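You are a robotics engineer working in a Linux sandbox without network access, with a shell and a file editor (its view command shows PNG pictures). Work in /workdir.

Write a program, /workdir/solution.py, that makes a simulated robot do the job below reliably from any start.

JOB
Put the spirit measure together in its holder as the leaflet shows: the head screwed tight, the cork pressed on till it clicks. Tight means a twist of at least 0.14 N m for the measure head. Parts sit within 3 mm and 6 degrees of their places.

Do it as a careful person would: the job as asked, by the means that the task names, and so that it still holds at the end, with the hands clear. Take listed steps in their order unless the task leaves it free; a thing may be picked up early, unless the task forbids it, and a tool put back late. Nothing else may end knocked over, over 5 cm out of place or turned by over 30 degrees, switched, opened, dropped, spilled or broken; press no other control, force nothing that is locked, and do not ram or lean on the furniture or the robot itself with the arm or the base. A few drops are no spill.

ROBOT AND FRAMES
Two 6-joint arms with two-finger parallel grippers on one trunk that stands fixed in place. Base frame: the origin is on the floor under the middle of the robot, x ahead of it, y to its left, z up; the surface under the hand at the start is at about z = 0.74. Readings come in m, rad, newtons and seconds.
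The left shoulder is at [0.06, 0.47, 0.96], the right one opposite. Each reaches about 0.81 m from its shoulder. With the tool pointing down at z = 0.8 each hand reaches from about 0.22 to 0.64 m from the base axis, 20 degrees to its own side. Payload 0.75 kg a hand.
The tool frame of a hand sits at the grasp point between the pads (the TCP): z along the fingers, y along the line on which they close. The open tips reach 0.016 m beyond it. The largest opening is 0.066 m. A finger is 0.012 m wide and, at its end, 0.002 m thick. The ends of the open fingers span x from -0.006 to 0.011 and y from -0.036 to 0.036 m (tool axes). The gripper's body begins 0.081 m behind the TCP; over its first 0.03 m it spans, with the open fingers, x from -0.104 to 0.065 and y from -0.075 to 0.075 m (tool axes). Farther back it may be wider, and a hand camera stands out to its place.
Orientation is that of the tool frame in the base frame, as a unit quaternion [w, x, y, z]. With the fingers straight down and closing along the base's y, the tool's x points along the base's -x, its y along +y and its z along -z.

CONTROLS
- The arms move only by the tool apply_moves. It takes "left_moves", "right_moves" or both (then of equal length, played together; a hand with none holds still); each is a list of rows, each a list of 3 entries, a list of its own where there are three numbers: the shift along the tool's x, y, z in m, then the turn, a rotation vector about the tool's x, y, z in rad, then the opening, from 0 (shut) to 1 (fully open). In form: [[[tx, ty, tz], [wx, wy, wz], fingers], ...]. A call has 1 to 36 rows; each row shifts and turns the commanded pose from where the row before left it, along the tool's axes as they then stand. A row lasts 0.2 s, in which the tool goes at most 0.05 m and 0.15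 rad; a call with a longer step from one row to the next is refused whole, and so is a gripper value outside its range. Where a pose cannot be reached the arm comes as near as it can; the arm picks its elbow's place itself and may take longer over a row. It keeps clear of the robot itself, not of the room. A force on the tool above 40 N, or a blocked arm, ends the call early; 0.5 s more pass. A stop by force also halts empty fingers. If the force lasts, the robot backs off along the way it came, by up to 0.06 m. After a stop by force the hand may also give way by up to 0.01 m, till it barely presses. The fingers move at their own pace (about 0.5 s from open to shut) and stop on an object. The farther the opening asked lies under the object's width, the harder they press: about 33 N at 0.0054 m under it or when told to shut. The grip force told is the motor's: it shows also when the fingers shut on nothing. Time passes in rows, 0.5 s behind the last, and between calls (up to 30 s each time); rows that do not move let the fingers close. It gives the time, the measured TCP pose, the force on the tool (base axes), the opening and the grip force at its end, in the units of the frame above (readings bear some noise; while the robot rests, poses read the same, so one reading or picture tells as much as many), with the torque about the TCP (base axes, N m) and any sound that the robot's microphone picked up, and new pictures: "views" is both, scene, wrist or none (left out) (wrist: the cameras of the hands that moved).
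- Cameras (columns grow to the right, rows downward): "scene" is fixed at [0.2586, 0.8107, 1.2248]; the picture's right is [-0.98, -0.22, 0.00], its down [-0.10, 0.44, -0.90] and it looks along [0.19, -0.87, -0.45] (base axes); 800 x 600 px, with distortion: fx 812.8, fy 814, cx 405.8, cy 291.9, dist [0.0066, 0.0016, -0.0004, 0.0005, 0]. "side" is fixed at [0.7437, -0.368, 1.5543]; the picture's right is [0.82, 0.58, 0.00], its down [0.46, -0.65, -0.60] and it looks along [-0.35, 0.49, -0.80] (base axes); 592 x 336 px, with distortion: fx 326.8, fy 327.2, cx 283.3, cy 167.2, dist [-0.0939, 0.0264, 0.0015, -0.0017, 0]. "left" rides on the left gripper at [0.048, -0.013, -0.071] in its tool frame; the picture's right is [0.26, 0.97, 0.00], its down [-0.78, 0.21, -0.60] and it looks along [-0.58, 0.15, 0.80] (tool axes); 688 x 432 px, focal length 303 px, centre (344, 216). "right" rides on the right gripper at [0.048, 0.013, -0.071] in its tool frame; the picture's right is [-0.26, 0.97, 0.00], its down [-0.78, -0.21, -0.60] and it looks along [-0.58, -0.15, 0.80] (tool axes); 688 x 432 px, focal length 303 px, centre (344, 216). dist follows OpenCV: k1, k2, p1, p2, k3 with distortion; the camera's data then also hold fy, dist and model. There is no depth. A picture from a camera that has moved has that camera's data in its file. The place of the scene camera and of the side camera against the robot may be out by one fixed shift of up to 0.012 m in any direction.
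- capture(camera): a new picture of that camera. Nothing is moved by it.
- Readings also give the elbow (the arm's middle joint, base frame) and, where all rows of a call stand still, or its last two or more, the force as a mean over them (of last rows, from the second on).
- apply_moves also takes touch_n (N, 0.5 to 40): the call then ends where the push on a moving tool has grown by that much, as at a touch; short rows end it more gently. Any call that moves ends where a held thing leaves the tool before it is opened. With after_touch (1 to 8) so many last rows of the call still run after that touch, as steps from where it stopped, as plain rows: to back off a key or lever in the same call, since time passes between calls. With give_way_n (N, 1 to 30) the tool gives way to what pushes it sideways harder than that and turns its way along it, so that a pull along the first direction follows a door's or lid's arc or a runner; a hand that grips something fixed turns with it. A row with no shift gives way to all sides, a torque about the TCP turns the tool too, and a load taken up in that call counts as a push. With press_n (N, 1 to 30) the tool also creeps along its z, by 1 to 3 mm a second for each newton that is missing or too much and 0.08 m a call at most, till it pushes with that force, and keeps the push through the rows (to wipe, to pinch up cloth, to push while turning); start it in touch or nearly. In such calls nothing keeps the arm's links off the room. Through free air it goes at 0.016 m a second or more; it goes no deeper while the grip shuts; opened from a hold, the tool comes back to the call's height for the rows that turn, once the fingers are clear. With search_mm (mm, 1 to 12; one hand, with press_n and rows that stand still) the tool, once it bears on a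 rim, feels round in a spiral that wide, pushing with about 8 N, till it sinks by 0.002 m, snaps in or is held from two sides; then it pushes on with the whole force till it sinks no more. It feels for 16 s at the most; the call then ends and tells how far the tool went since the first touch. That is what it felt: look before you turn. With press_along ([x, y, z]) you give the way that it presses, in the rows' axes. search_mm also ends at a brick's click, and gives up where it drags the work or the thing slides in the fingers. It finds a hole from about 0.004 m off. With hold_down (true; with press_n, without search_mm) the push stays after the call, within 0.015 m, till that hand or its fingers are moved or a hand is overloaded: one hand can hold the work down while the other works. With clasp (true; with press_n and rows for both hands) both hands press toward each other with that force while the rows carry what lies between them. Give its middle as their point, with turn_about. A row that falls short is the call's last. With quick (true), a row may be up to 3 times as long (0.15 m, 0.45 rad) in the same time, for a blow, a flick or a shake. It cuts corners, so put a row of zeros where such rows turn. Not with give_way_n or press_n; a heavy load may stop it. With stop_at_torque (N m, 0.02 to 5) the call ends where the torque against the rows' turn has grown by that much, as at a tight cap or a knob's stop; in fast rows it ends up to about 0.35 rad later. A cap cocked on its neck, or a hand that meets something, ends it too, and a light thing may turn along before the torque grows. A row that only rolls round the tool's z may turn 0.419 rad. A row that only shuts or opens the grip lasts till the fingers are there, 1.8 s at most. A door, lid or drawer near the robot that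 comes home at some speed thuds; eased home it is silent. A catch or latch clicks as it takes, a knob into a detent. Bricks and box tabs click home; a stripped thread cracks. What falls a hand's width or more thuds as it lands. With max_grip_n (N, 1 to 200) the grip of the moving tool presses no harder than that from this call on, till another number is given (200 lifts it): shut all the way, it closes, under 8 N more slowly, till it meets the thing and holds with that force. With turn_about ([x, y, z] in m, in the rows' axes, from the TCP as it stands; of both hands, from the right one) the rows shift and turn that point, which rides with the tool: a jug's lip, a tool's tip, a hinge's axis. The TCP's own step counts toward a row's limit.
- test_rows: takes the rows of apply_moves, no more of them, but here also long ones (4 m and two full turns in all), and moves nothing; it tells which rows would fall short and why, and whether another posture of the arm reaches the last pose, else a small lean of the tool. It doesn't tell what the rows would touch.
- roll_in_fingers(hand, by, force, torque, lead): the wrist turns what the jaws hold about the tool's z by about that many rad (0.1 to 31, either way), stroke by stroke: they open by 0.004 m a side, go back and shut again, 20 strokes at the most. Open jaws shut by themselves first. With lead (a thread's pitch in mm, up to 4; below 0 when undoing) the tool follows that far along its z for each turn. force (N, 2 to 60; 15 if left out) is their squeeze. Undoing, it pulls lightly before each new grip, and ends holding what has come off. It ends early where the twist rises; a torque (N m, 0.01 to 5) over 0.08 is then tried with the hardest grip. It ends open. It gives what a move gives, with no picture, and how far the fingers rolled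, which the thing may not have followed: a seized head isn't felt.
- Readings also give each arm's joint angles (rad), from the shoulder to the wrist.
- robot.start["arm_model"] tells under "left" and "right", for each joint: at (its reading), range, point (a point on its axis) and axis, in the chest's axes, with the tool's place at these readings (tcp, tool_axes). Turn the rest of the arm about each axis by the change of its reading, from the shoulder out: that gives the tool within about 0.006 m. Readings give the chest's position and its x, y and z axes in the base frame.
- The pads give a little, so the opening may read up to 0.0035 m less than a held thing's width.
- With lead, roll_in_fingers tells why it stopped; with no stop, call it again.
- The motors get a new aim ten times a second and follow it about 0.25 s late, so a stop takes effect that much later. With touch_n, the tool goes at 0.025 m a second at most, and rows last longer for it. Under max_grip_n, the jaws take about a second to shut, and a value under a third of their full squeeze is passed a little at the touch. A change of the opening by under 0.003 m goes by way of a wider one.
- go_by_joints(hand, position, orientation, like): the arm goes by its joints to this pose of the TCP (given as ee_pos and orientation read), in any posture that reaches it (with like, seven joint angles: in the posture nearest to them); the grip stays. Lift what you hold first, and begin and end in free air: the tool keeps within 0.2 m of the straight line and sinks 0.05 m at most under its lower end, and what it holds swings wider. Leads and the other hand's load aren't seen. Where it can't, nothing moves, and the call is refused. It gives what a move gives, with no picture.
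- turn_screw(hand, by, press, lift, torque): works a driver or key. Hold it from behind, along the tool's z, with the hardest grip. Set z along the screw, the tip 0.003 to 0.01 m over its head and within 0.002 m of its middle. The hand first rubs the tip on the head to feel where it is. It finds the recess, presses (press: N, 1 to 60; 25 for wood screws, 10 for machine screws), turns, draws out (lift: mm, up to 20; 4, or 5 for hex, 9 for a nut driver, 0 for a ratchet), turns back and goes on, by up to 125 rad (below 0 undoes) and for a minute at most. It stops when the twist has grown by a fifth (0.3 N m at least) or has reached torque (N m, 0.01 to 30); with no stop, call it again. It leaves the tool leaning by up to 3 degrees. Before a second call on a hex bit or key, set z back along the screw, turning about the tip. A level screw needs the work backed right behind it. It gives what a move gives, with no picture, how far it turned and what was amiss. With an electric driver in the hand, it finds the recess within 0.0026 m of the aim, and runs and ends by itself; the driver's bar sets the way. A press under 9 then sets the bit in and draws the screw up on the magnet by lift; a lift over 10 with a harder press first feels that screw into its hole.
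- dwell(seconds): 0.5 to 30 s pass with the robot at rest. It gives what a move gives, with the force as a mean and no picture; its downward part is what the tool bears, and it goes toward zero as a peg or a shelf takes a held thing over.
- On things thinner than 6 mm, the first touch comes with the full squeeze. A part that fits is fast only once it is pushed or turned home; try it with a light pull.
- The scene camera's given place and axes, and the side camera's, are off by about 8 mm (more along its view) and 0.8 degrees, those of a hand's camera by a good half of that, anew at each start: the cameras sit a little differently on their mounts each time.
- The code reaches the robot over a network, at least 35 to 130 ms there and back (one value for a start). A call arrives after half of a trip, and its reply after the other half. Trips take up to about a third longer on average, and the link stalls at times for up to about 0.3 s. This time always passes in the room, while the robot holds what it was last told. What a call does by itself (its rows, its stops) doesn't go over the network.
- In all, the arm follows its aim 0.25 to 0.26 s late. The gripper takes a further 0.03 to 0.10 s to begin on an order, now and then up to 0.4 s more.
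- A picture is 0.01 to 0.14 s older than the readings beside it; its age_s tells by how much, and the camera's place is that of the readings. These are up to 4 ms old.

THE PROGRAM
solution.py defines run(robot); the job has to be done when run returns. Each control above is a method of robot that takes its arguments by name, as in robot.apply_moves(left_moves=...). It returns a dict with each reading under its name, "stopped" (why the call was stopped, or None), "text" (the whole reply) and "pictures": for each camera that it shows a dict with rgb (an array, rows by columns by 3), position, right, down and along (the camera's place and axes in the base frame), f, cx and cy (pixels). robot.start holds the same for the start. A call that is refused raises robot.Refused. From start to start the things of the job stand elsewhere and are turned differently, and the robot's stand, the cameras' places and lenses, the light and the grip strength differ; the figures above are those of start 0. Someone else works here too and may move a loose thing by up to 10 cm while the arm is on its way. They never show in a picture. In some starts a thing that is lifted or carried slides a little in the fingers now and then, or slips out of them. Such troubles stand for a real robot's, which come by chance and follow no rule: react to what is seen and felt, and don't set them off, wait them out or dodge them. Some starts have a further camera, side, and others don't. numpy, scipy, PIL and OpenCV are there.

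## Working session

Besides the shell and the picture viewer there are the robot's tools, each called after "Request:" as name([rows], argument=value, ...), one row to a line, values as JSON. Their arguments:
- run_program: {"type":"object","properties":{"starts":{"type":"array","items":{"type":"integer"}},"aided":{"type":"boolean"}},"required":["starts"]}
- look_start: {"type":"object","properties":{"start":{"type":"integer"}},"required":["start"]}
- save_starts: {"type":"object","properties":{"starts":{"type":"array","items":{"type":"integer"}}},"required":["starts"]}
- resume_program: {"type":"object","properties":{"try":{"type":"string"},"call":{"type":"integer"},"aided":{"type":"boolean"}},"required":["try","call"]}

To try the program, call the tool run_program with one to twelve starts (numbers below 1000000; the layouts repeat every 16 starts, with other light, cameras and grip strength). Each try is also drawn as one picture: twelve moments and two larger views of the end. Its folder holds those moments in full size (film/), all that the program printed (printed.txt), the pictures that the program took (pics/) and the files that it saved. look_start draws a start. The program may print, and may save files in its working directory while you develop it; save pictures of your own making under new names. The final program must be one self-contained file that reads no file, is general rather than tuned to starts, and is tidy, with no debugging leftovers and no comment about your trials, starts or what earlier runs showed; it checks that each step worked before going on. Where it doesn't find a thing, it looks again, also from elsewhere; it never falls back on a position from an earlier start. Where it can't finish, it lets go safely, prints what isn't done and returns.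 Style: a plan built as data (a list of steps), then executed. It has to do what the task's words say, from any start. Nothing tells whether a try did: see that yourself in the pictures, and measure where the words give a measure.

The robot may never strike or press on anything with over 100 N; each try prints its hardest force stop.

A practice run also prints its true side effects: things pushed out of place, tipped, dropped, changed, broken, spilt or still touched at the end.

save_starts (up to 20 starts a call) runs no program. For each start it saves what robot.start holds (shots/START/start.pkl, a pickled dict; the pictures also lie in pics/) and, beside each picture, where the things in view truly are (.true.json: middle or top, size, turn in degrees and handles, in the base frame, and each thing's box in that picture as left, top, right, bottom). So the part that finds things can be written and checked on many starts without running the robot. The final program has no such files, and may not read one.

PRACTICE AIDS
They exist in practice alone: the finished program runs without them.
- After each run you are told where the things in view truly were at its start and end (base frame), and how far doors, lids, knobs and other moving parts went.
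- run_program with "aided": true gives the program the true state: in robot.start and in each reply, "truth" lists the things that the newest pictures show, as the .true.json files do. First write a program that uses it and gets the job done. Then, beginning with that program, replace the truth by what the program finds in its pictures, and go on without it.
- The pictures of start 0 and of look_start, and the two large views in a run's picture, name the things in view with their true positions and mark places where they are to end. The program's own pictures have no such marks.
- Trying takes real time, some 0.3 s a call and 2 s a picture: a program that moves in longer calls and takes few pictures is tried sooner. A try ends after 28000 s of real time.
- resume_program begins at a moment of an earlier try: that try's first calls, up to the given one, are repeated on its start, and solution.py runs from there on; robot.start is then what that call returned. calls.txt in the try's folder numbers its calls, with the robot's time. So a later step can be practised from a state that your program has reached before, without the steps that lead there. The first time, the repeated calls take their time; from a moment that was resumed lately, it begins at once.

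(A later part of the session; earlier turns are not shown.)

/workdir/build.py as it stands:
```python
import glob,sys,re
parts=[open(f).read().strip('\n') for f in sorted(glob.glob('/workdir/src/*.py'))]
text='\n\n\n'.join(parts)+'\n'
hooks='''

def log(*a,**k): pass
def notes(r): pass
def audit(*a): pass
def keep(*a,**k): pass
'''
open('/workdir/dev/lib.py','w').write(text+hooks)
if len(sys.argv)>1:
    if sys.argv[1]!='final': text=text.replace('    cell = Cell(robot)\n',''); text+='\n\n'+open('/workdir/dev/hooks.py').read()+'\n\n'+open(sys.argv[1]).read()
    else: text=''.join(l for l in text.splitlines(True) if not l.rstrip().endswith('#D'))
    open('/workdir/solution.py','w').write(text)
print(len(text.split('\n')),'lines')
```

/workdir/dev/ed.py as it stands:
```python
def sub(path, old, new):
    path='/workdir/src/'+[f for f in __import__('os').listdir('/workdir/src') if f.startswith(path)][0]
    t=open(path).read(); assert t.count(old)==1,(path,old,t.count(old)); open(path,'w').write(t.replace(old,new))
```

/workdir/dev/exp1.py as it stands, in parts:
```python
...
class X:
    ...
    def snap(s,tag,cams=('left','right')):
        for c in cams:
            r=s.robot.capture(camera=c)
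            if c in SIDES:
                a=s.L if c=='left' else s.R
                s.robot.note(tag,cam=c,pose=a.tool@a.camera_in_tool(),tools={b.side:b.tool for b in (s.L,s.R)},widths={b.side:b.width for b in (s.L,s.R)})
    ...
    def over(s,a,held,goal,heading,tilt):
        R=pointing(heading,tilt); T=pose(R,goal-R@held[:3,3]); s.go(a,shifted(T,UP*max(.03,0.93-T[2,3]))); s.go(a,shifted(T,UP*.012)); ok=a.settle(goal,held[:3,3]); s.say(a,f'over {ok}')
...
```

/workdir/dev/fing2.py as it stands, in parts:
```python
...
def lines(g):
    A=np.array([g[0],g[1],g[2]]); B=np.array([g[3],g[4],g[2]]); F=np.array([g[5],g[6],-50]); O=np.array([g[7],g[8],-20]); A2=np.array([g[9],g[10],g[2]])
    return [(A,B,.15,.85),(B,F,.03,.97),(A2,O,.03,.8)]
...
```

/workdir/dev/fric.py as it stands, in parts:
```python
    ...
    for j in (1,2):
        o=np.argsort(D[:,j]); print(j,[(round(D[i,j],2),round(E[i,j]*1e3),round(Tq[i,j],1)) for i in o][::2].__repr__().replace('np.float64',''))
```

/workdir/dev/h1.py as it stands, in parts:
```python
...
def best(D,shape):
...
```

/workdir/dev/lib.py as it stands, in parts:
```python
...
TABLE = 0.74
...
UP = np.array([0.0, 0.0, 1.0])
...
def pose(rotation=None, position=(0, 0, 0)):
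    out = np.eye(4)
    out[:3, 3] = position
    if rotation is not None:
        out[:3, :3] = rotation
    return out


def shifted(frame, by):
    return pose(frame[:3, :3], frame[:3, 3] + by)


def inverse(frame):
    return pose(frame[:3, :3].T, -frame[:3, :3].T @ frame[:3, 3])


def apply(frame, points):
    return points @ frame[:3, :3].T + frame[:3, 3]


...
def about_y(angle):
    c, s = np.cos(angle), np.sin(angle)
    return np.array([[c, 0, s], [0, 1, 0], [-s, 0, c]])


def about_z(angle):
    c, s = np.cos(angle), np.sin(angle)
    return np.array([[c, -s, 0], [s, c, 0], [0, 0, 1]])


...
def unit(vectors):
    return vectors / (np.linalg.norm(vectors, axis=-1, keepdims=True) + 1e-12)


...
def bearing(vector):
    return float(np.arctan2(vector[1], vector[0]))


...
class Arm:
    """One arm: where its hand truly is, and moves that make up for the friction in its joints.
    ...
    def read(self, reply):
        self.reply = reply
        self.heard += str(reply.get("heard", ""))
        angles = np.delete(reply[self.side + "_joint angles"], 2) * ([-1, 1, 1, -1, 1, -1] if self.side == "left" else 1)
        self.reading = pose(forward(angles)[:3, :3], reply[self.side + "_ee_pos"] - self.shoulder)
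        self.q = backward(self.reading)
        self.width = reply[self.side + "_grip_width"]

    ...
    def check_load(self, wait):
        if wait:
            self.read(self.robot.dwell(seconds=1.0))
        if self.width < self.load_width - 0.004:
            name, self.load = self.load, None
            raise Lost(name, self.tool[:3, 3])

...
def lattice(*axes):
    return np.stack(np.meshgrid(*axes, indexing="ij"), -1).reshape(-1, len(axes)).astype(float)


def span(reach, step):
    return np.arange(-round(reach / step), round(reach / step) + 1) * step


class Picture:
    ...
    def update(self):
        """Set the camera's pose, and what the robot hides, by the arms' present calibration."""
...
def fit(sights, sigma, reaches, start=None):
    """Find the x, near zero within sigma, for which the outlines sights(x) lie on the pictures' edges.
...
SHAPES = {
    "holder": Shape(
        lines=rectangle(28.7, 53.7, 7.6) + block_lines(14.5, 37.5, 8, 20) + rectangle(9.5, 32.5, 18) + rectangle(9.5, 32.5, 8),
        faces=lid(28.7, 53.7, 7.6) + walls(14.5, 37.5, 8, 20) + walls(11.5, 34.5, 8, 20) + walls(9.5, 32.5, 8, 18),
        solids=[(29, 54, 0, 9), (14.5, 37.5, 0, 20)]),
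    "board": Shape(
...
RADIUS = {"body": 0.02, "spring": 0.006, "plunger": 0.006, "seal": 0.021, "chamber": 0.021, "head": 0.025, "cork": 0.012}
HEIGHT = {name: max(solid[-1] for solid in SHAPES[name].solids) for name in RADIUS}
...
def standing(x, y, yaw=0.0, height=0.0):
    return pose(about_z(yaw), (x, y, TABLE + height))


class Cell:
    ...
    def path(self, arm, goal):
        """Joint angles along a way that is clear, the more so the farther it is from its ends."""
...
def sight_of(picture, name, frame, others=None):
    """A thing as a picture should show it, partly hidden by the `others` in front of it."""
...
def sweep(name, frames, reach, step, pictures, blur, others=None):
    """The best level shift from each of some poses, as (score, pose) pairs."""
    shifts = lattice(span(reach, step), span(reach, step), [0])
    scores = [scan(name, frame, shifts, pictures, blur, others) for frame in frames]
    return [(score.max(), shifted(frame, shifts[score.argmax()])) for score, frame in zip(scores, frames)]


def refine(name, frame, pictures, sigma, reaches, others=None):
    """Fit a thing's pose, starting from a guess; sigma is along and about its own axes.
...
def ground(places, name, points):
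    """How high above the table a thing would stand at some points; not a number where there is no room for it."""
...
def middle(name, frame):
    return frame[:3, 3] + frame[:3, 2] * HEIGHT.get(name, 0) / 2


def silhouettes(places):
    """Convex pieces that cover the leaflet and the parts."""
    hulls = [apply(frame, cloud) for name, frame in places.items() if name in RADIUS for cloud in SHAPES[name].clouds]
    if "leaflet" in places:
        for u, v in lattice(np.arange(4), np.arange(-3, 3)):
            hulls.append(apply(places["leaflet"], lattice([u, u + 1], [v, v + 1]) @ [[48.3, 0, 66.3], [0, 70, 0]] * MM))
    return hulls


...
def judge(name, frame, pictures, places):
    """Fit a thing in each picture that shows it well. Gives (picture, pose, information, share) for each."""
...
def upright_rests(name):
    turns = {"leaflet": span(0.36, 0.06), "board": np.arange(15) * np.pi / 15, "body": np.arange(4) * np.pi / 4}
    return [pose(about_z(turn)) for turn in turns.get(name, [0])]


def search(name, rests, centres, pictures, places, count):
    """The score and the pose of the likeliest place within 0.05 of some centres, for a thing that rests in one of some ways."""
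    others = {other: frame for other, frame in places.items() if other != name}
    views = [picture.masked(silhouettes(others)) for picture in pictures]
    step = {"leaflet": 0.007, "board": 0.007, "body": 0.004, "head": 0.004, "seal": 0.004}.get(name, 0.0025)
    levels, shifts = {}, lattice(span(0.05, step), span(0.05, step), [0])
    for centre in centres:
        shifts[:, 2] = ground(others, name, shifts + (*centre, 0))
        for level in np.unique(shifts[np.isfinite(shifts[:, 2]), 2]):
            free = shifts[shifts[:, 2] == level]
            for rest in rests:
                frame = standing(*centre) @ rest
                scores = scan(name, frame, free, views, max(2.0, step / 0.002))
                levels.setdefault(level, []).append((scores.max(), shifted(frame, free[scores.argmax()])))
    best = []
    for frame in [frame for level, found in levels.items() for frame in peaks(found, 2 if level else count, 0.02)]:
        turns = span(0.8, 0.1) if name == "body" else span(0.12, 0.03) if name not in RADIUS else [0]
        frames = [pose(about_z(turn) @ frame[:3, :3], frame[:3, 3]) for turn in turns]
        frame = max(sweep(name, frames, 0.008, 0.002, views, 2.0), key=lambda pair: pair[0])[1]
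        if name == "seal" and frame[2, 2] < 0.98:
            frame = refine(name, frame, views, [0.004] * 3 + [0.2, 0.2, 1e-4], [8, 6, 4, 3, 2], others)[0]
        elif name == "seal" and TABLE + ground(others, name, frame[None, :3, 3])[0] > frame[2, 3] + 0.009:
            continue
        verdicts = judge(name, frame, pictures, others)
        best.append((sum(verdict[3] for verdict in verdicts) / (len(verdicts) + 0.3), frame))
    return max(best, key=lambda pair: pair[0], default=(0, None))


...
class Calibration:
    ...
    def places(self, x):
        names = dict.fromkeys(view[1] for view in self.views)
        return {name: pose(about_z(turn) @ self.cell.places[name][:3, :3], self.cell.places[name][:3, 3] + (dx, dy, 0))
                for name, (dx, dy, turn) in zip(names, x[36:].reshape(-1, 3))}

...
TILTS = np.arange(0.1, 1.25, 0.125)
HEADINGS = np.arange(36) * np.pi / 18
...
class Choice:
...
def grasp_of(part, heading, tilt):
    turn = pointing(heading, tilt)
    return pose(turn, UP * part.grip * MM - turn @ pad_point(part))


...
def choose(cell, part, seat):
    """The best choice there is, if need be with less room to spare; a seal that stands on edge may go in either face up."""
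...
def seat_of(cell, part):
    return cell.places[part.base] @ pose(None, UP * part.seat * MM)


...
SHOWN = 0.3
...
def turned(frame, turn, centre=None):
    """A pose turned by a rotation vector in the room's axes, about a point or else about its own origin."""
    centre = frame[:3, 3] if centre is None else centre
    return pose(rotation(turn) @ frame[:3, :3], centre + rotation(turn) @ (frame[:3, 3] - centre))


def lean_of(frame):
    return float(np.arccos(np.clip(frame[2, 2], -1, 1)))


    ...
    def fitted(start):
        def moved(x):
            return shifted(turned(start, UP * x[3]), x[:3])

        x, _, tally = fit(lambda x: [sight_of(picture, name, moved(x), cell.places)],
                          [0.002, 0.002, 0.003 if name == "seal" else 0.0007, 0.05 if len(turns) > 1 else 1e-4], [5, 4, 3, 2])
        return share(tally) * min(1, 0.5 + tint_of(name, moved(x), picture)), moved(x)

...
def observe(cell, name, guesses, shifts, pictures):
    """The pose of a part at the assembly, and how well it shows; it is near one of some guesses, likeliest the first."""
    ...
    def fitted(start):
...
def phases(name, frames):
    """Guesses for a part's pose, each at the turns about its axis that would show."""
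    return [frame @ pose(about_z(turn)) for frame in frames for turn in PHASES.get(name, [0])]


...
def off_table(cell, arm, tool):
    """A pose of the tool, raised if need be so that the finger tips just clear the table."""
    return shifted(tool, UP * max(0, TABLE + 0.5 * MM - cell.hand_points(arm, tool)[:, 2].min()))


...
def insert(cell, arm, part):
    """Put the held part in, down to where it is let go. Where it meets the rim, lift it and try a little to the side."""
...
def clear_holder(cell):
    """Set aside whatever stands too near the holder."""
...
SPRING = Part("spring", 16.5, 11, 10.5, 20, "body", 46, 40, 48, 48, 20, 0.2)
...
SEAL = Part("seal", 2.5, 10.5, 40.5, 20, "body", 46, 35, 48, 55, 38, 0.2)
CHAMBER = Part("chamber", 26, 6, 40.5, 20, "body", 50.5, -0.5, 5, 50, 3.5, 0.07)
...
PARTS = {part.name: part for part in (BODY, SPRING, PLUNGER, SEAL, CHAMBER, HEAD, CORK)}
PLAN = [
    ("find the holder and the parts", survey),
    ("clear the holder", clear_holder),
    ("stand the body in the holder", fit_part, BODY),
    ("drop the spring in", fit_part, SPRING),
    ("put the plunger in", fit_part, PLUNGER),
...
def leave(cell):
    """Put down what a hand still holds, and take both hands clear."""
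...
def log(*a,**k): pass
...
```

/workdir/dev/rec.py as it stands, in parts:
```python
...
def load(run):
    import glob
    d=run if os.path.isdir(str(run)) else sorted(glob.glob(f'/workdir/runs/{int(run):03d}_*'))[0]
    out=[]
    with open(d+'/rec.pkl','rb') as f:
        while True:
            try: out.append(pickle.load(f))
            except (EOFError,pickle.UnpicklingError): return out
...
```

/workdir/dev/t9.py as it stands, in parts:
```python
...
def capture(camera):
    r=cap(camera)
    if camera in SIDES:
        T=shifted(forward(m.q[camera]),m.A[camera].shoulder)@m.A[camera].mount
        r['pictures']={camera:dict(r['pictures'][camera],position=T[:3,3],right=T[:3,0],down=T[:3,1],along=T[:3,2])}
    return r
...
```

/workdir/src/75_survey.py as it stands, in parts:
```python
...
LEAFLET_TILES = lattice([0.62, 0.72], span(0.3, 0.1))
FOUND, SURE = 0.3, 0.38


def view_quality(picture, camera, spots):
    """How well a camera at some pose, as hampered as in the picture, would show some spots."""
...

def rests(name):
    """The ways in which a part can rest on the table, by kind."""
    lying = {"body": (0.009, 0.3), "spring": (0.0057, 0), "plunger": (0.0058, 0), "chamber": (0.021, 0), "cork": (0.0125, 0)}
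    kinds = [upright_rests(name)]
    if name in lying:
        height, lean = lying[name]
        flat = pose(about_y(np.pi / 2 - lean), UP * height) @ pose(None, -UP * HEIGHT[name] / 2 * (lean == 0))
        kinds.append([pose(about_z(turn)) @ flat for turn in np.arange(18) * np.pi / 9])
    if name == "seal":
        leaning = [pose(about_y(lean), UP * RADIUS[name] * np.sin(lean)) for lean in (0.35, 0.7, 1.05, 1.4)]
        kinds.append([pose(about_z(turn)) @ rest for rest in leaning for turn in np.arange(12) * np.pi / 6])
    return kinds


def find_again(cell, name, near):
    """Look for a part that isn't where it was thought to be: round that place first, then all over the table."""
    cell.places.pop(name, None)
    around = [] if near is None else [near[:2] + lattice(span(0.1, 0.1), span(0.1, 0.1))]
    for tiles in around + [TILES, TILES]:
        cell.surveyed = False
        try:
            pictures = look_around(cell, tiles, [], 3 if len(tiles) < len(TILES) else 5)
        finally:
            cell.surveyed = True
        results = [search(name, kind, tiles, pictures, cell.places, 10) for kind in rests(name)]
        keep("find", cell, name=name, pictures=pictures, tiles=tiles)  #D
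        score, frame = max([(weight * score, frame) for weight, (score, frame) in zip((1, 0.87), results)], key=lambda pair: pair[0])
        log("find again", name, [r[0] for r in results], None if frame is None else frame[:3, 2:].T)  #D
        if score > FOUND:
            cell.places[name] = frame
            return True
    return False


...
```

```bash
cd /workdir/runs; f() { awk "/^FIT $2/{c++} c>=1{print} /^CHECK/{if(c)exit}" 032_start$1/log.txt | sed -e 's/anchors [0-9\/ ]*|/|/' -e 's/ size.*//' | cut -c1-$3; }; f 67 head 190 | head -24; echo; f 65 seal 190 | head -28; grep -h -A1 "find again" 0*/log.txt | paste - - | sed 's/np.float64//g' | grep "^find" | cut -c1-150; cd ../dev; python - <<'EOF'
import rec,numpy as np
for run,side,t0,t1 in (('032_start65','left',138,156),('032_start67','left',0,0)):
    L=rec.load('/workdir/runs/'+run)
    if not t1: t1=[r['time'] for n,k,r in L if isinstance(r,dict) and 'left the tool' in str(r.get('stopped'))][0]+1.5; t0=t1-14
    for n,k,r in L:
        if isinstance(r,dict) and t0<r.get('time',0)<t1 and side+'_grip_width' in r: print(n,[(a[:-6],len(b)) for a,b in k.items() if 'moves' in a],r['time'],r[side+'_ee_pos'],r[side+'_grip_width'],r[side+'_grip_force'],r.get('heard'),r.get('stopped'))
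EOF
```

```text
FIT head left 0.23 tilt 0.48 t 433.1
  sight head 0.68 [-0.4  0.8 -0.7]
  sight head 0.72 [-0.1  0.2 -0.5]
  grip head True 0.0498 33.2
STOP left stopped in row 9 (left hand): the held thing left the tool; the commanded pose is now the measured one []
SLIPPED
LOST head
find again head [np.float64(0.5059931176797761)] [[0.     0.     1.    ]
 [0.6105 0.21   0.74  ]]
FIT head left 0.26 tilt 0.48 t 469.7
  sight head 0.72 [ 1.2  2.3 -0.8]
  sight head 0.7 [ 0.1  0.2 -0.6]
  grip head True 0.049 32.9
  watch 25 [-0.04 -0.21  0.03] own [-0.07  0.04  0.05]
  | head 0.65 188/271 61/90 moved [0.5 0.2 0.2] axis [-0.02  0.  ]
   TRUE head [0.53, 0.03, 0.889] -119.0 1 err [-3.5  1.5 -1.2] body err [-4.5  2.1  0. ] 0
  line_up 0 [-0.001  0.015 -0.   ] tilt 0.48
  land -0.1,2.5,1.7 -0.1,-0.4,0.4 rot [2. 2. 1.]
  | head 0.62 188/271 57/95 moved [-0.2 -0.1 -0.5] axis [0.01 0.  ]
   TRUE head [0.529, 0.029, 0.876] -119.0 0 err [-3.   2.3 -1.7] body err [-4.5  2.1  0. ] 0
  land 0.2,-0.7,0.3 0.2,-0.2,0.7 rot [ 3.  3. -2.]
  down 8 0.2,-0.2,14,0 -0.6,0.4,10,-2 -0.4,0.3,10,-0 0.1,0.2,8,-0 -0.5,0.5,5,-1 0.2,0.1,4,0 -0.2,0.7,2,0 -0.1,0.4,-1,-0 -0.1,0.4,-1,-0
  | head 0.6 186/271 53/92 moved [ 0.3 -0.9 -0.7] axis [ 0. -0.]
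   TRUE head [0.529, 0.03, 0.859] -119.0 0 err [-2.7  0.9 -1.6] body err [-3.5  1.1  0. ] 0

FIT seal right 0.44 tilt 0.6 t 308.2
  sight seal 0.86 [-0.1  0.5  0.2]
  sight seal 0.78 [-0.4 -0.4 -0.2]
  grip seal True 0.0398 18.0
  watch 25 [-0.13  0.2   0.08] own [-0.06 -0.05  0.04]
  | seal 0.26 51/190 13/44 moved [0.6 1.4 4.2] axis [0.07 0.  ]
   TRUE seal [0.529, 0.03, 0.865] -163.0 13 err [ 0.1  5.8 -1.8] body err [0.3 5.9 0. ] 0
  line_up 0 [-0.002 -0.008  0.   ] tilt 0.59
  land 1.9,-0.7,2.9 -1.0,0.9,0.8 1.3,0.8,-0.3 -0.1,-0.6,-1.1 rot [-4.  5. -5.]
  | seal 0.26 42/195 15/41 moved [1.5 1.1 5. ] axis [0.   0.01]
   TRUE seal [0.529, 0.031, 0.856] -163.0 12 err [ 1.1  4.9 -0.9] body err [0.3 5.9 0. ] 0
  land 0.7,-1.0,0.3 -0.3,-0.3,0.1 rot [-1.  2. -3.]
  down 13 -0.3,-0.3,53,-0 -0.4,-0.7,47,-1 0.1,-0.6,44,-1 1.6,-0.1,44,3 3.3,0.1,44,6 1.4,0.1,44,6 -3.6,-1.0,36,0 -3.6,-1.0,36,0
  | seal 0.28 52/157 11/39 moved [3.2 1.4 8.1] axis [-0.01 -0.04]
   TRUE seal [0.526, 0.03, 0.839] -163.0 12 err [2.4 6.1 1.6] body err [2.3 4.9 0. ] 2
  in False [-3.6 -1.  36.2] axis [0. 0.] t 359.7
  | seal 0.26 38/185 15/40 moved [-0.4  3.3  2.2] axis [0.02 0.  ]
   TRUE seal [0.529, 0.03, 0.866] -163.0 13 err [-0.9  7.7 -3.8] body err [0.3 5.9 0. ] 0
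  line_up 3 [ 0.003 -0.001 -0.   ] tilt 0.59
  land -1.0,1.0,7.5 -0.8,-0.7,-0.0 rot [13. -4. -8.]
  | seal 0.27 43/188 16/42 moved [1.  2.2 3.9] axis [ 0.04 -0.  ]
   TRUE seal [0.529, 0.031, 0.857] -163.0 13 err [ 0.5  6.6 -1.8] body err [0.3 5.9 0. ] 0
  land -0.4,0.3,0.1 -1.9,-1.3,-1.7 0.3,0.4,-1.0 rot [12.  1. -5.]
  down 12 0.3,0.4,52,0 0.3,0.1,48,1 0.6,0.4,45,1 2.4,0.6,44,5 2.8,0.6,44,6 1.6,0.4,44,6 0.6,-0.2,44,6
  in False [ 0.9  0.2 43.6] axis [-0.02 -0.03] t 390.2
  | seal 0.27 44/192 15/41 moved [1.5 0.4 0.8] axis [0.04 0.  ]
   TRUE seal [0.526, 0.028, 0.863] -163.0 14 err [ 1.   4.1 -5.8] body err [0.3 5.9 0. ] 0
BAD GRIP the seal does not go in
find again body [(0.5667185035445906), (0.22698169252665082)] [[ 0.      0.      1.    ]	 [ 0.4119 -0.1483  0.74  ]]
find again seal [(0.08738304183597793)] [[ 0.      0.      1.    ]	 [ 0.4704 -0.0495  0.748 ]]
find again seal [(0.15794242566702768)] [[ 0.     0.     1.   ]	 [ 0.488 -0.376  0.758]]
find again seal [(0.1838437003667267)] [[0.    0.    1.   ]	 [0.448 0.094 0.74 ]]
find again body [(0.48399784533917245), (0.24491553997647067)] [[0.     0.     1.    ]	 [0.4614 0.3309 0.74  ]]
find again spring [(0.44024723378995195), (0.27948601438654314)] [[ 0.      0.      1.    ]	 [ 0.5405 -0.1481  0.74  ]]
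find again body [(0.45767700143794476), (0.21692562564719003)] [[0.     0.     1.    ]	 [0.5881 0.2339 0.74  ]]
find again spring [(0.41107626522288604), (0.19847201297386813)] [[0.     0.     1.    ]	 [0.6156 0.081  0.74  ]]
find again body [(0.6216241730572452), (0.20756527616374038)] [[0.     0.     1.    ]	 [0.4277 0.4311 0.74  ]]
find again body [(0.434513832144424), (0.1881575637126548)] [[ 0.      0.      1.    ]	 [ 0.4136 -0.1492  0.74  ]]
find again chamber [(0.1861446029411597), (0.2971922095839352)] [[-1.      0.      0.    ]	 [ 0.4865  0.0213  0.769 ]]
find again chamber [(0.2733942497534098), (0.34367812309721035)] [[ 1.     0.     0.   ]	 [ 0.477 -0.057  0.769]]
find again cork [(0.7403531050300273), (0.3276096987538664)] [[ 0.      0.      1.    ]	 [ 0.4645 -0.2204  0.74  ]]
find again seal [(0.7832981647752434)] [[0.     0.     1.    ]	 [0.333  0.0557 0.74  ]]
find again seal [(0.7906804742527797)] [[0.     0.     1.    ]	 [0.3321 0.0564 0.74  ]]
find again spring [(0.38627176620728665), (0.24218577970244373)] [[ 0.      0.      1.    ]	 [ 0.5479 -0.1717  0.74  ]]
find again seal [(0.7833137130561554)] [[0.     0.     1.    ]	 [0.364  0.0026 0.74  ]]
find again seal [(0.7924310343130038)] [[0.     0.     1.    ]	 [0.3639 0.0027 0.74  ]]
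find again body [(0.5696092718326574), (0.33552413731604924)] [[ 0.      0.      1.    ]	 [ 0.5612 -0.0334  0.74  ]]
find again cork [(0.7389256998533618), (0.31546005114536163)] [[ 0.      0.      1.    ]	 [ 0.3836 -0.0089  0.74  ]]
find again spring [(0.4290874990255098), (0.3245544946428011)] [[ 0.      0.      1.    ]	 [ 0.5368 -0.0177  0.74  ]]
find again spring [(0.4241623257995714), (0.3574788902667377)] [[ 0.      0.      1.    ]	 [ 0.5525 -0.0804  0.74  ]]
find again spring [(0.3269597190676546), (0.24822964349436052)] [[0.     0.     1.    ]	 [0.29   0.0685 0.74  ]]
apply_moves [('left', 6)] 138.4 [0.5662, 0.2878, 0.856] 0.0176 23.1 None None
apply_moves [('left', 19)] 142.9 [0.5313, 0.0384, 0.8559] 0.0176 22.9 None None
apply_moves [('right', 18)] 148.1 [0.5304, 0.0383, 0.8537] 0.0176 23.0 None None
apply_moves [('left', 7)] 152.7 [0.5304, 0.0393, 0.8511] 0.0176 23.0 None None
apply_moves [('left', 7)] 154.7 [0.5334, 0.0406, 0.8473] 0.0176 23.4 None None
apply_moves [('left', 4)] 443.1 [0.6212, 0.3512, 0.7885] 0.0659 0.1 None None
apply_moves [('left', 4)] 444.7 [0.6326, 0.3524, 0.7728] 0.0659 0.0 None None
apply_moves [('left', 2)] 445.7 [0.6365, 0.3516, 0.7668] 0.0659 0.0 None None
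apply_moves [('left', 1)] 446.5 [0.6374, 0.3524, 0.765] 0.0659 0.1 None None
apply_moves [('left', 1)] 447.2 [0.639, 0.3531, 0.7647] 0.0659 0.1 None None
apply_moves [('left', 1)] 448.0 [0.6394, 0.353, 0.7644] 0.0659 0.1 None None
apply_moves [('left', 1)] 448.8 [0.639, 0.353, 0.7639] 0.0659 0.1 None None
apply_moves [('left', 3)] 450.2 [0.6385, 0.3521, 0.7635] 0.0498 33.2 None None
apply_moves [('left', 6)] 452.0 [0.6363, 0.3537, 0.7896] 0.0498 32.6 None None
apply_moves [('left', 16)] 454.4 [0.6058, 0.163, 0.8668] 0.0 25.3 None stopped in row 9 (left hand): the held thing left the tool; the commanded pose is now the measured one
```

```bash
cd /workdir; cp -r src src_032; cd dev; cat > /tmp/e5.py <<'EOF'
from ed import sub
sub('60', '''        turns = span(0.8, 0.1) if name == "body" else span(0.12, 0.03) if name not in RADIUS else [0]
        frames = [pose(about_z(turn) @ frame[:3, :3], frame[:3, 3]) for turn in turns]
        frame = max(sweep(name, frames, 0.008, 0.002, views, 2.0), key=lambda pair: pair[0])[1]
        if name == "seal" and frame[2, 2] < 0.98:
            frame = refine(name, frame, views, [0.004] * 3 + [0.2, 0.2, 1e-4], [8, 6, 4, 3, 2], others)[0]
        elif name == "seal" and TABLE + ground(others, name, frame[None, :3, 3])[0] > frame[2, 3] + 0.009:
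            continue
        verdicts = judge(name, frame, pictures, others)
        best.append((sum(verdict[3] for verdict in verdicts) / (len(verdicts) + 0.3), frame))
''', '''        for frame in settle(name, rough, views, others):
            verdicts = judge(name, frame, pictures, others)
            best.append((sum(verdict[3] for verdict in verdicts) / (len(verdicts) + 0.3), frame))
''')
sub('60', '''    for frame in [frame for level, found''', '''    for rough in [frame for level, found''')
sub('60', '''def search(name,''', '''def settle(name, rough, pictures, others):
    """The likeliest poses near a rough one; a part that has fallen over may point either way."""
    def swept(turns):
        frames = [turned(rough, UP * turn, middle(name, rough)) for turn in turns]
        return max(sweep(name, frames, 0.008, 0.002, pictures, 2.0), key=lambda pair: pair[0])[1]

    if lean_of(rough) > 0.2:
        sigma = [0.002, 0.003, 0.003, 0.15, 0.15, 1e-4]
        return [refine(name, swept(way + span(0.18, 0.06)), pictures, sigma, [6, 4, 3, 2], others)[0]
                for way in ((0, np.pi) if name in ("plunger", "cork") else (0,))]
    frame = swept(span(0.8, 0.1) if name == "body" else [0] if name in RADIUS else span(0.12, 0.03))
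    in_peg = name == "seal" and TABLE + ground(others, name, frame[None, :3, 3])[0] > frame[2, 3] + 0.009
    return [] if in_peg else [frame]


def search(name,''')
t=open('/workdir/src/75_survey.py').read(); a=t.index('def rests(name)'); b=t.index('def find_again')
sub('75', t[a:b], '''def rests(name):
    """The ways in which a part can rest on the table: upright, and fallen over."""
    fallen = []
    for lean in FALLEN[name]:
        tipped = pose(about_y(lean)) @ pose(None, -UP * HEIGHT[name] / 2)
        tipped = shifted(tipped, -UP * lowest_point(name, tipped))
        fallen += [pose(about_z(turn)) @ tipped for turn in (np.arange(18) * np.pi / 9 if lean < 3 else [0])]
    return upright_rests(name), fallen


''')
sub('75', '''FOUND, SURE = 0.3, 0.38
''', '''FOUND, SURE = 0.3, 0.38
FALLEN = {"body": (1.2,), "spring": (1.57,), "plunger": (1.57,), "seal": (0.4, 0.8, 1.25), "chamber": (1.57,),
          "head": (1.57, 2.18), "cork": (1.65, 3.14)}
''')
sub('60', '''def silhouettes(places):''', '''def lowest_point(name, frame):
    """The height of a part's lowest point."""
    shape = SHAPES[name]
    corners = [(radius * np.cos(turn), radius * np.sin(turn), z) for radius, z in shape.rings for turn in np.arange(24) * np.pi / 12]
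    return apply(frame, np.vstack([corners, shape.lines.reshape(-1, 3)]))[:, 2].min()


def silhouettes(places):''')
EOF
sed -n '/^class Shape/,/^class Sight/p' ../src/30_*; sed -n '/^def pointing/,/^$/p' ../src/10_*
```

```text
class Shape:
    """A thing's form in its own frame, given in millimetres.

    profile: (radius, height) round a turned part; rings (radius, height), sides (radius, height,
    radius, height), lines and wires (points along them): the edges that show; faces: parallelograms that hide;
    solids: (half length, half width, bottom, top) of boxes, or (radius, bottom, top) of cylinders.
    """

    def __init__(self, profile=(), rings=(), sides=(), lines=(), wires=(), faces=(), solids=()):
        profile = np.reshape(profile, (-1, 2)) * MM
        self.cones = np.c_[profile[:-1], profile[1:]]
        self.rings = np.reshape(rings, (-1, 2)) * MM
        self.sides = np.reshape(sides, (-1, 4)) * MM
        self.lines = np.reshape(lines, (-1, 2, 3)) * MM
        self.wires = [np.multiply(wire, MM) for wire in wires]
        faces = np.reshape(faces, (-1, 3, 3)) * MM
        u, v = faces[:, 1] - faces[:, 0], faces[:, 2] - faces[:, 0]
        self.corners, self.flatten = faces[:, 0], np.linalg.inv(np.stack([u, v, np.cross(u, v)], 1))
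        self.solids = [np.multiply(solid, MM) for solid in solids]

    def outline(self, eye, spacing):
        """Points and directions along all edges, hidden or not, for an eye in the thing's frame."""
        lines, facing, points, directions = list(self.lines), bearing(eye), [], []
        for r0, z0, r1, z1 in self.sides:
            cosine = (r0 + (r1 - r0) * (eye[2] - z0) / (z1 - z0)) / (norm(eye[:2]) + 1e-9)
            for sign in (-1, 1) if abs(cosine) < 1 else ():
                lines.append(np.array([[r0, 0, z0], [r1, 0, z1]]) @ about_z(facing + sign * np.arccos(cosine)).T)
        for a, b in lines:
            count = max(1, round(norm(b - a) / spacing))
            points.append(a + np.outer((np.arange(count) + 0.5) / count, b - a))
            directions.append(np.tile(unit(b - a), (count, 1)))
        for radius, z in self.rings:
            angles = facing + np.linspace(0, 2 * np.pi, max(8, int(2 * np.pi * radius / spacing)), endpoint=False)
            points.append(np.c_[radius * np.cos(angles), radius * np.sin(angles), np.full(len(angles), z)])
            directions.append(np.c_[-np.sin(angles), np.cos(angles), 0 * angles])
        for wire in self.wires:
            every = max(1, round(spacing / norm(wire[1] - wire[0])))
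            along, ways = wire[::every], unit(np.gradient(wire, axis=0))[::every]
            points += [along + sign * WIRE_RADIUS * unit(np.cross(ways, eye - along)) for sign in (-1, 1)]
            directions += [ways, ways]
        return np.vstack(points), np.vstack(directions)

    def hides(self, points, eye):
        """Which points the thing hides from the eye."""
        rays, hidden = eye - points, np.zeros(len(points), bool)
        least = 0.6 * MM / np.linalg.norm(rays, axis=1)
        with np.errstate(all="ignore"):
            r0, z0, r1, z1 = self.cones.T[..., None]
            z1 = z1 + 2e-5 * (z1 == z0)
            slope = (r1 - r0) / (z1 - z0)
            radius = r0 + slope * (points[:, 2] - z0)
            a = (rays[:, :2] ** 2).sum(1) - (slope * rays[:, 2]) ** 2
            b = (points[:, :2] * rays[:, :2]).sum(1) - radius * slope * rays[:, 2]
            root = np.sqrt(b * b - a * ((points[:, :2] ** 2).sum(1) - radius ** 2))
            for t in ((-b - root) / a, (root - b) / a):
                share = (points[:, 2] + t * rays[:, 2] - z0) / (z1 - z0)
                hidden |= ((t > least) & (t < 1) & (share > 0) & (share < 1)).any(0)
            start, way = (points - self.corners[:, None]) @ self.flatten, rays @ self.flatten
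            t = -start[..., 2] / way[..., 2]
            hit = start[..., :2] + t[..., None] * way[..., :2]
            return hidden | ((t > least) & (t < 1) & (np.abs(hit - 0.5) < 0.5).all(2)).any(0)

    def distance(self, points):
        """How far points in the thing's frame are from it."""
        nearest = np.full(len(points), 9.0)
        for *half, bottom, top in self.solids:
            level = np.abs(points[:, :2]) if len(half) == 2 else np.hypot(points[:, :1], points[:, 1:2])
            out = np.c_[level - half, np.maximum(bottom - points[:, 2], points[:, 2] - top)]
            nearest = np.minimum(nearest, np.linalg.norm(np.maximum(out, 0), axis=1) + np.minimum(out.max(1), 0))
        return nearest

    def clouds(self):
        """Points round each of the solids."""
        clouds = []
        for *half, bottom, top in self.solids:
            level = (lattice([-1, 1], np.linspace(-1, 1, 7)) * half if len(half) == 2 else
                     np.array([about_z(angle)[:2, 0] for angle in np.arange(12) * np.pi / 6]) * half)
            clouds.append(np.vstack([np.c_[level, np.full(len(level), z)] for z in np.linspace(bottom, top, 3)]))
        return clouds


class Sight:
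def pointing(heading, tilt):
    """The tool's orientation with level jaws, tilted from straight down toward a heading."""
    return about_z(heading) @ about_y(np.pi - tilt)
```

```bash
cd /workdir/dev; cat >> /tmp/e5.py <<'EOF'
sub('85', '''    lowest = min(apply(tool @ arm.held, cloud)[:, 2].min() for cloud in SHAPES[part.name].clouds)
    tool = off_table(cell, arm, shifted(tool, UP * max(0, TABLE - lowest)))
''', '''    tool = off_table(cell, arm, shifted(tool, UP * (TABLE - lowest_point(part.name, tool @ arm.held))))
''')
sub('85', '''    for held in (arm.held, inverse(grasp_of(part, 0, 0.3))):
''', '''    for held in [arm.held] + [inverse(grasp_of(part, 0, tilt)) for tilt in (0.85, 0.6, 0.3)]:
''')
sub('80', '''    for arm, tilt in [(arm, tilt) for arm in cell.arms for tilt in TILTS]:
        headings = HEADINGS if place[2, 2] > 0.45 else [bearing(place[2, :3]) + np.pi]
''', '''    tilts = TILTS if seat is not None or lean_of(place) < 0.2 else lean_of(place) + span(0.9, 0.15)
    headings = HEADINGS if abs(lean_of(place) - 1.9) > 0.8 else [bearing(place[2, :3]) + np.pi]
    for arm, tilt in itertools.product(cell.arms, tilts):
''')
sub('80', '''        if not choice and part is SEAL and cell.places[part.name][2, 2] < 0.45:''', '''        if not choice and part in (SPRING, SEAL, CHAMBER) and lean_of(cell.places[part.name]) > 1.1:''')
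sub('80', '''a seal that stands on edge may go in either face up."""''', '''some fallen parts may go in either end up."""''')
sub('82', '''    guesses = [turned(before, tool[:3, 1] * lean, pads) for lean in sorted(span(leant, 0.06), key=abs)]
    shifts = lattice(span(slid, 0.001), span(0.002, 0.001), span(slid, 0.001)) @ tool[:3, :3].T
    frame, score = observe(cell, name, phases(name, guesses), shifts, pictures)
''', '''    shifts = lattice(span(slid, 0.001), span(0.002, 0.001), span(slid, 0.001)) @ tool[:3, :3].T
    sideways = unit(np.cross(tool[:3, 1], before[:3, 2]))
    for rolls, leans in (([0], span(leant, 0.06)), (span(0.24, 0.12) if name == "seal" else [0], span(0.9, 0.12))):
        turns = sorted((roll * sideways + lean * tool[:3, 1] for roll in rolls for lean in leans), key=norm)
        frame, score = observe(cell, name, phases(name, [turned(before, turn, pads) for turn in turns]), shifts, pictures)
        if score > SHOWN or name == "spring":
            break
''')
sub('82', '''    turns = span(0.15, 0.05) if lean_of(frame) > 1.2 else [0]
    frames = [turned(frame, UP * turn) for turn in turns]
''', '''    turns = span(0.15, 0.05) if lean_of(frame) > 1.1 else [0]
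    frames = [turned(frame, UP * turn, middle(name, frame)) for turn in turns]
''')
EOF
PYTHONPATH=. python /tmp/e5.py; cat > tail8.py <<'EOF'
_RNG=[None]; _DROP={}; _send=Arm.send; _take=take
def truth_of(cell,name):
    for cam in ('scene','left','right'):
        r=cell.robot.capture(camera=cam); T=r.get('truth') or []
        T=T['things'] if isinstance(T,dict) else T
        for t in T:
            if t['name'].split()[-1]==name: return log('   REST',name,t['centre'],'yaw',t['yaw'],'tilt',t['tilt'])
    log('   REST',name,'unseen')
def take(cell,part,choice):
    log('TAKE',part.name,choice.arm.side,'lean',round(lean_of(cell.places[part.name]),2),'tilt',round(np.arccos(-choice.grasp[2,2]),2),'cost',round(choice.cost,2))
    _take(cell,part,choice)
    if _DROP.pop(part.name,None): choice.arm.drop=True
def send(self,aims,jaws=None,free=True,**o):
    if getattr(self,'drop',False) and self.load:
        self.drop=False; k=max(1,int(len(aims)*_RNG[0].uniform(.25,.8))); name,self.load=self.load,None
        _send(self,aims[:k],free=False); _send(self,aims[k:k+1]*3,jaws=self.width+.008,free=False); _send(self,[self.aim]*3,jaws=0,free=False)
        log('DROPPED',name,self.tool[:3,3]); self.load=name; self.check_load(True)
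    return _send(self,aims,jaws,free,**o)
Arm.send=send
_recover=recover
def recover(cell,name,near):
    truth_of(cell,name); _recover(cell,name,near)
def lenient(action):
    def step(cell,part):
        try: action(cell,part)
        except Exception as e:
            log('FAILED',part.name,e,traceback.format_exc()); print('FAILED',part.name,e); truth_of(cell,part.name)
            if part.name in('body','head'): raise
            leave(cell); cell.places[part.name]=seat_of(cell,part); cell.built.append(part.name)
    return step
def pick(cell):
    _RNG[0]=r=np.random.default_rng(int(abs(cell.places['cork'][0,3])*1e6)); names=list(r.choice(['spring','plunger','chamber','cork'],3,replace=False))+[r.choice(['body','body','head','seal'])]
    _DROP.update({n:1 for n in names}); log('DROPS',names)
def variant():
    del PLAN[8]; PLAN[2:]=[(s[0],lenient(s[1]),s[2]) for s in PLAN[2:]]; PLAN[1]=('x',lambda c:(clear_holder(c),pick(c)))
def probe(cell): pass
EOF
cd ..; python build.py dev/tail8.py; cd dev; cat > q6.py <<'EOF'
import sys,time; sys.path.insert(0,'/workdir/dev')
import lib, snap, glob, re, numpy as np
from lib import *
c=snap.load(glob.glob('/workdir/runs/028_start48/keep/*check_2*')[0])['cell']
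for n in sys.argv[1:]:
    p=PARTS[n]
    for q in list(PARTS.values())[:list(PARTS).index(n)]:
        c.places[q.name]=seat_of(c,q)
        if q.name not in c.built: c.built.append(q.name)
    o=[]; old=c.places[n]; t0=time.time()
    for r in rests(n)[1][::3]:
        c.places[n]=standing(.5,-.1 if n!='body' else .2)@r; ch=choose(c,p,seat_of(c,p)); c2=ch or choose(c,p,None)
        o.append('%s%s%.1f/%.1f'%('' if ch else 'aside-',c2.arm.side[0],c2.cost,np.arccos(-c2.grasp[2,2])) if c2 else 'none')
    print(n,round(middle(n,r)[2]*1e3,1),o,round(time.time()-t0),flush=True); c.places[n]=old
EOF
timeout 500 python q6.py body spring plunger & timeout 500 python q6.py chamber head cork; wait
```

```text
2210 lines
chamber 21.0 ['r0.9/0.9', 'r2.2/1.1', 'r1.5/1.1', 'r0.9/0.9', 'r2.2/1.1', 'r1.5/1.0'] 2
body 25.4 ['l0.6/1.1', 'l0.3/0.7', 'l0.3/0.4', 'l0.6/0.9', 'l0.4/0.7', 'l0.6/1.1'] 4
head 19.4 ['aside-r1.3/1.7', 'aside-r1.8/1.7', 'l2.6/0.7', 'r0.7/0.7', 'r1.2/1.1', 'r1.6/1.0', 'aside-r2.3/2.2', 'aside-r2.8/2.2', 'aside-r2.6/2.0', 'aside-r1.4/1.4', 'aside-r2.3/1.7', 'aside-r2.3/1.4'] 4
spring 5.6 ['r1.4/1.2', 'r2.2/1.1', 'r1.5/1.2', 'r1.4/1.2', 'r2.2/1.1', 'r1.5/1.2'] 2
plunger 5.8 ['aside-r2.0/1.7', 'aside-r2.2/1.7', 'l3.5/0.9', 'r1.8/1.1', 'r2.8/1.2', 'r1.7/1.2'] 1
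cork 12.0 ['aside-r1.5/1.8', 'aside-r2.2/1.8', 'l4.7/1.0', 'r1.0/0.9', 'r2.1/1.2', 'r1.6/1.1', 'aside-r3.2/2.4'] 4
```

```bash
cd /workdir/dev; cat > q7.py <<'EOF'
import sys,time; sys.path.insert(0,'/workdir/dev')
import lib, snap, glob, re, numpy as np
from lib import *
np.set_printoptions(precision=3,suppress=True,linewidth=200)
for f in sorted(glob.glob('/workdir/runs/032*/keep/*find*')):
    D=snap.load(f); c=D['cell']
    for n in [D['name']]+[k for k in PARTS if k in c.places and k not in c.built and np.abs(D['tiles']-c.places[k][:2,3]).max(1).min()<.05]:
        t=time.time(); R=[search(n,k,D['tiles'],D['pictures'],c.places,10) for k in rests(n)]
        print(f[14:25],n,len(D['pictures']),[(round(float(s),2),middle(n,fr),round(lean_of(fr),2)) for s,fr in R],round(time.time()-t),flush=True)
EOF
timeout 500 python q7.py & timeout 500 python t9.py 9 | tail -3; grep -c DROPPED /tmp/m9/log.txt; grep -A8 Traceback /tmp/m9/log.txt | head -20; wait
```

```text
032_start66 spring 4 [(0.42, array([ 0.553, -0.08 ,  0.751]), 0.0), (0.31, array([ 0.477, -0.051,  0.753]), 1.57)] 7
032_start66 plunger 4 [(0.62, array([ 0.528, -0.158,  0.763]), 0.0), (0.19, array([ 0.539, -0.152,  0.745]), 1.6)] 9
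032_start66 cork 4 [(0.68, array([0.375, 0.047, 0.752]), 0.0), (0.51, array([0.376, 0.048, 0.751]), 1.58)] 10
032_start67 head 4 [(0.51, array([0.611, 0.212, 0.765]), 0.0), (0.6, array([0.614, 0.211, 0.755]), 2.42)] 10
032_start72 spring 4 [(0.32, array([0.29 , 0.069, 0.751]), 0.0), (0.27, array([0.488, 0.108, 0.752]), 1.63)] 9
The measure is put together.
t 289.4 cpu 49
421 925
3
```

```bash
cd /workdir/dev; cat > /tmp/e6.py <<'EOF'
from ed import sub
sub('60', '''    if lean_of(rough) > 0.2:
        sigma = [0.002, 0.003, 0.003, 0.15, 0.15, 1e-4]
        return [refine(name, swept(way + span(0.18, 0.06)), pictures, sigma, [6, 4, 3, 2], others)[0]
                for way in ((0, np.pi) if name in ("plunger", "cork") else (0,))]
''', '''    def fitted(start):
        def moved(x):
            return shifted(turned(start, x[3:], middle(name, start)), x[:3])

        sigma = [0.003, 0.003] + ([0.003, 0.2, 0.2] if name == "seal" else [1e-5, 1e-4, 1e-4]) + [0.1]
        return moved(fit(lambda x: [sight_of(picture, name, moved(x), others) for picture in pictures], sigma, [6, 4, 3, 2])[0])

    if lean_of(rough) > 0.2:
        return [fitted(swept(way + span(0.18, 0.06))) for way in ((0, np.pi) if name in ("plunger", "cork") else (0,))]
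''')
sub('75', '''        score, frame = max([(weight * score, frame) for weight, (score, frame) in zip((1, 0.87), results)], key=lambda pair: pair[0])
''', '''        weights = 1, 0.75 if name == "head" else 0.87
        score, frame = max([(weight * score, frame) for weight, (score, frame) in zip(weights, results)], key=lambda pair: pair[0])
''')
EOF
PYTHONPATH=. python /tmp/e6.py; cd ..; python build.py dev/tail8.py; cd dev; timeout 500 python q7.py & timeout 500 python t9.py 5 | tail -3; wait
```

```text
2216 lines
032_start66 spring 4 [(0.42, array([ 0.553, -0.08 ,  0.751]), 0.0), (0.34, array([ 0.477, -0.051,  0.754]), 1.57)] 7
032_start66 plunger 4 [(0.62, array([ 0.528, -0.158,  0.763]), 0.0), (0.19, array([ 0.538, -0.152,  0.746]), 1.57)] 10
032_start66 cork 4 [(0.68, array([0.375, 0.047, 0.752]), 0.0), (0.49, array([0.376, 0.047, 0.751]), 1.65)] 12
032_start67 head 4 [(0.51, array([0.611, 0.212, 0.765]), 0.0), (0.37, array([0.616, 0.212, 0.759]), 2.18)] 12
032_start72 spring 4 [(0.32, array([0.29 , 0.069, 0.751]), 0.0), (0.27, array([0.289, 0.07 , 0.746]), 1.57)] 6
The measure is put together.
t 273.0 cpu 50
421 843
```

```bash
cd /workdir/dev; python - <<'EOF'
from ed import sub
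sub('75', '''        weights = 1, 0.75 if name == "head" else 0.87
''', '')
sub('75', 'zip(weights, results)', 'zip((1, 0.87), results)')
EOF
cd ..; python build.py dev/tail8.py; python -c "import solution"
```

```text
2215 lines
```

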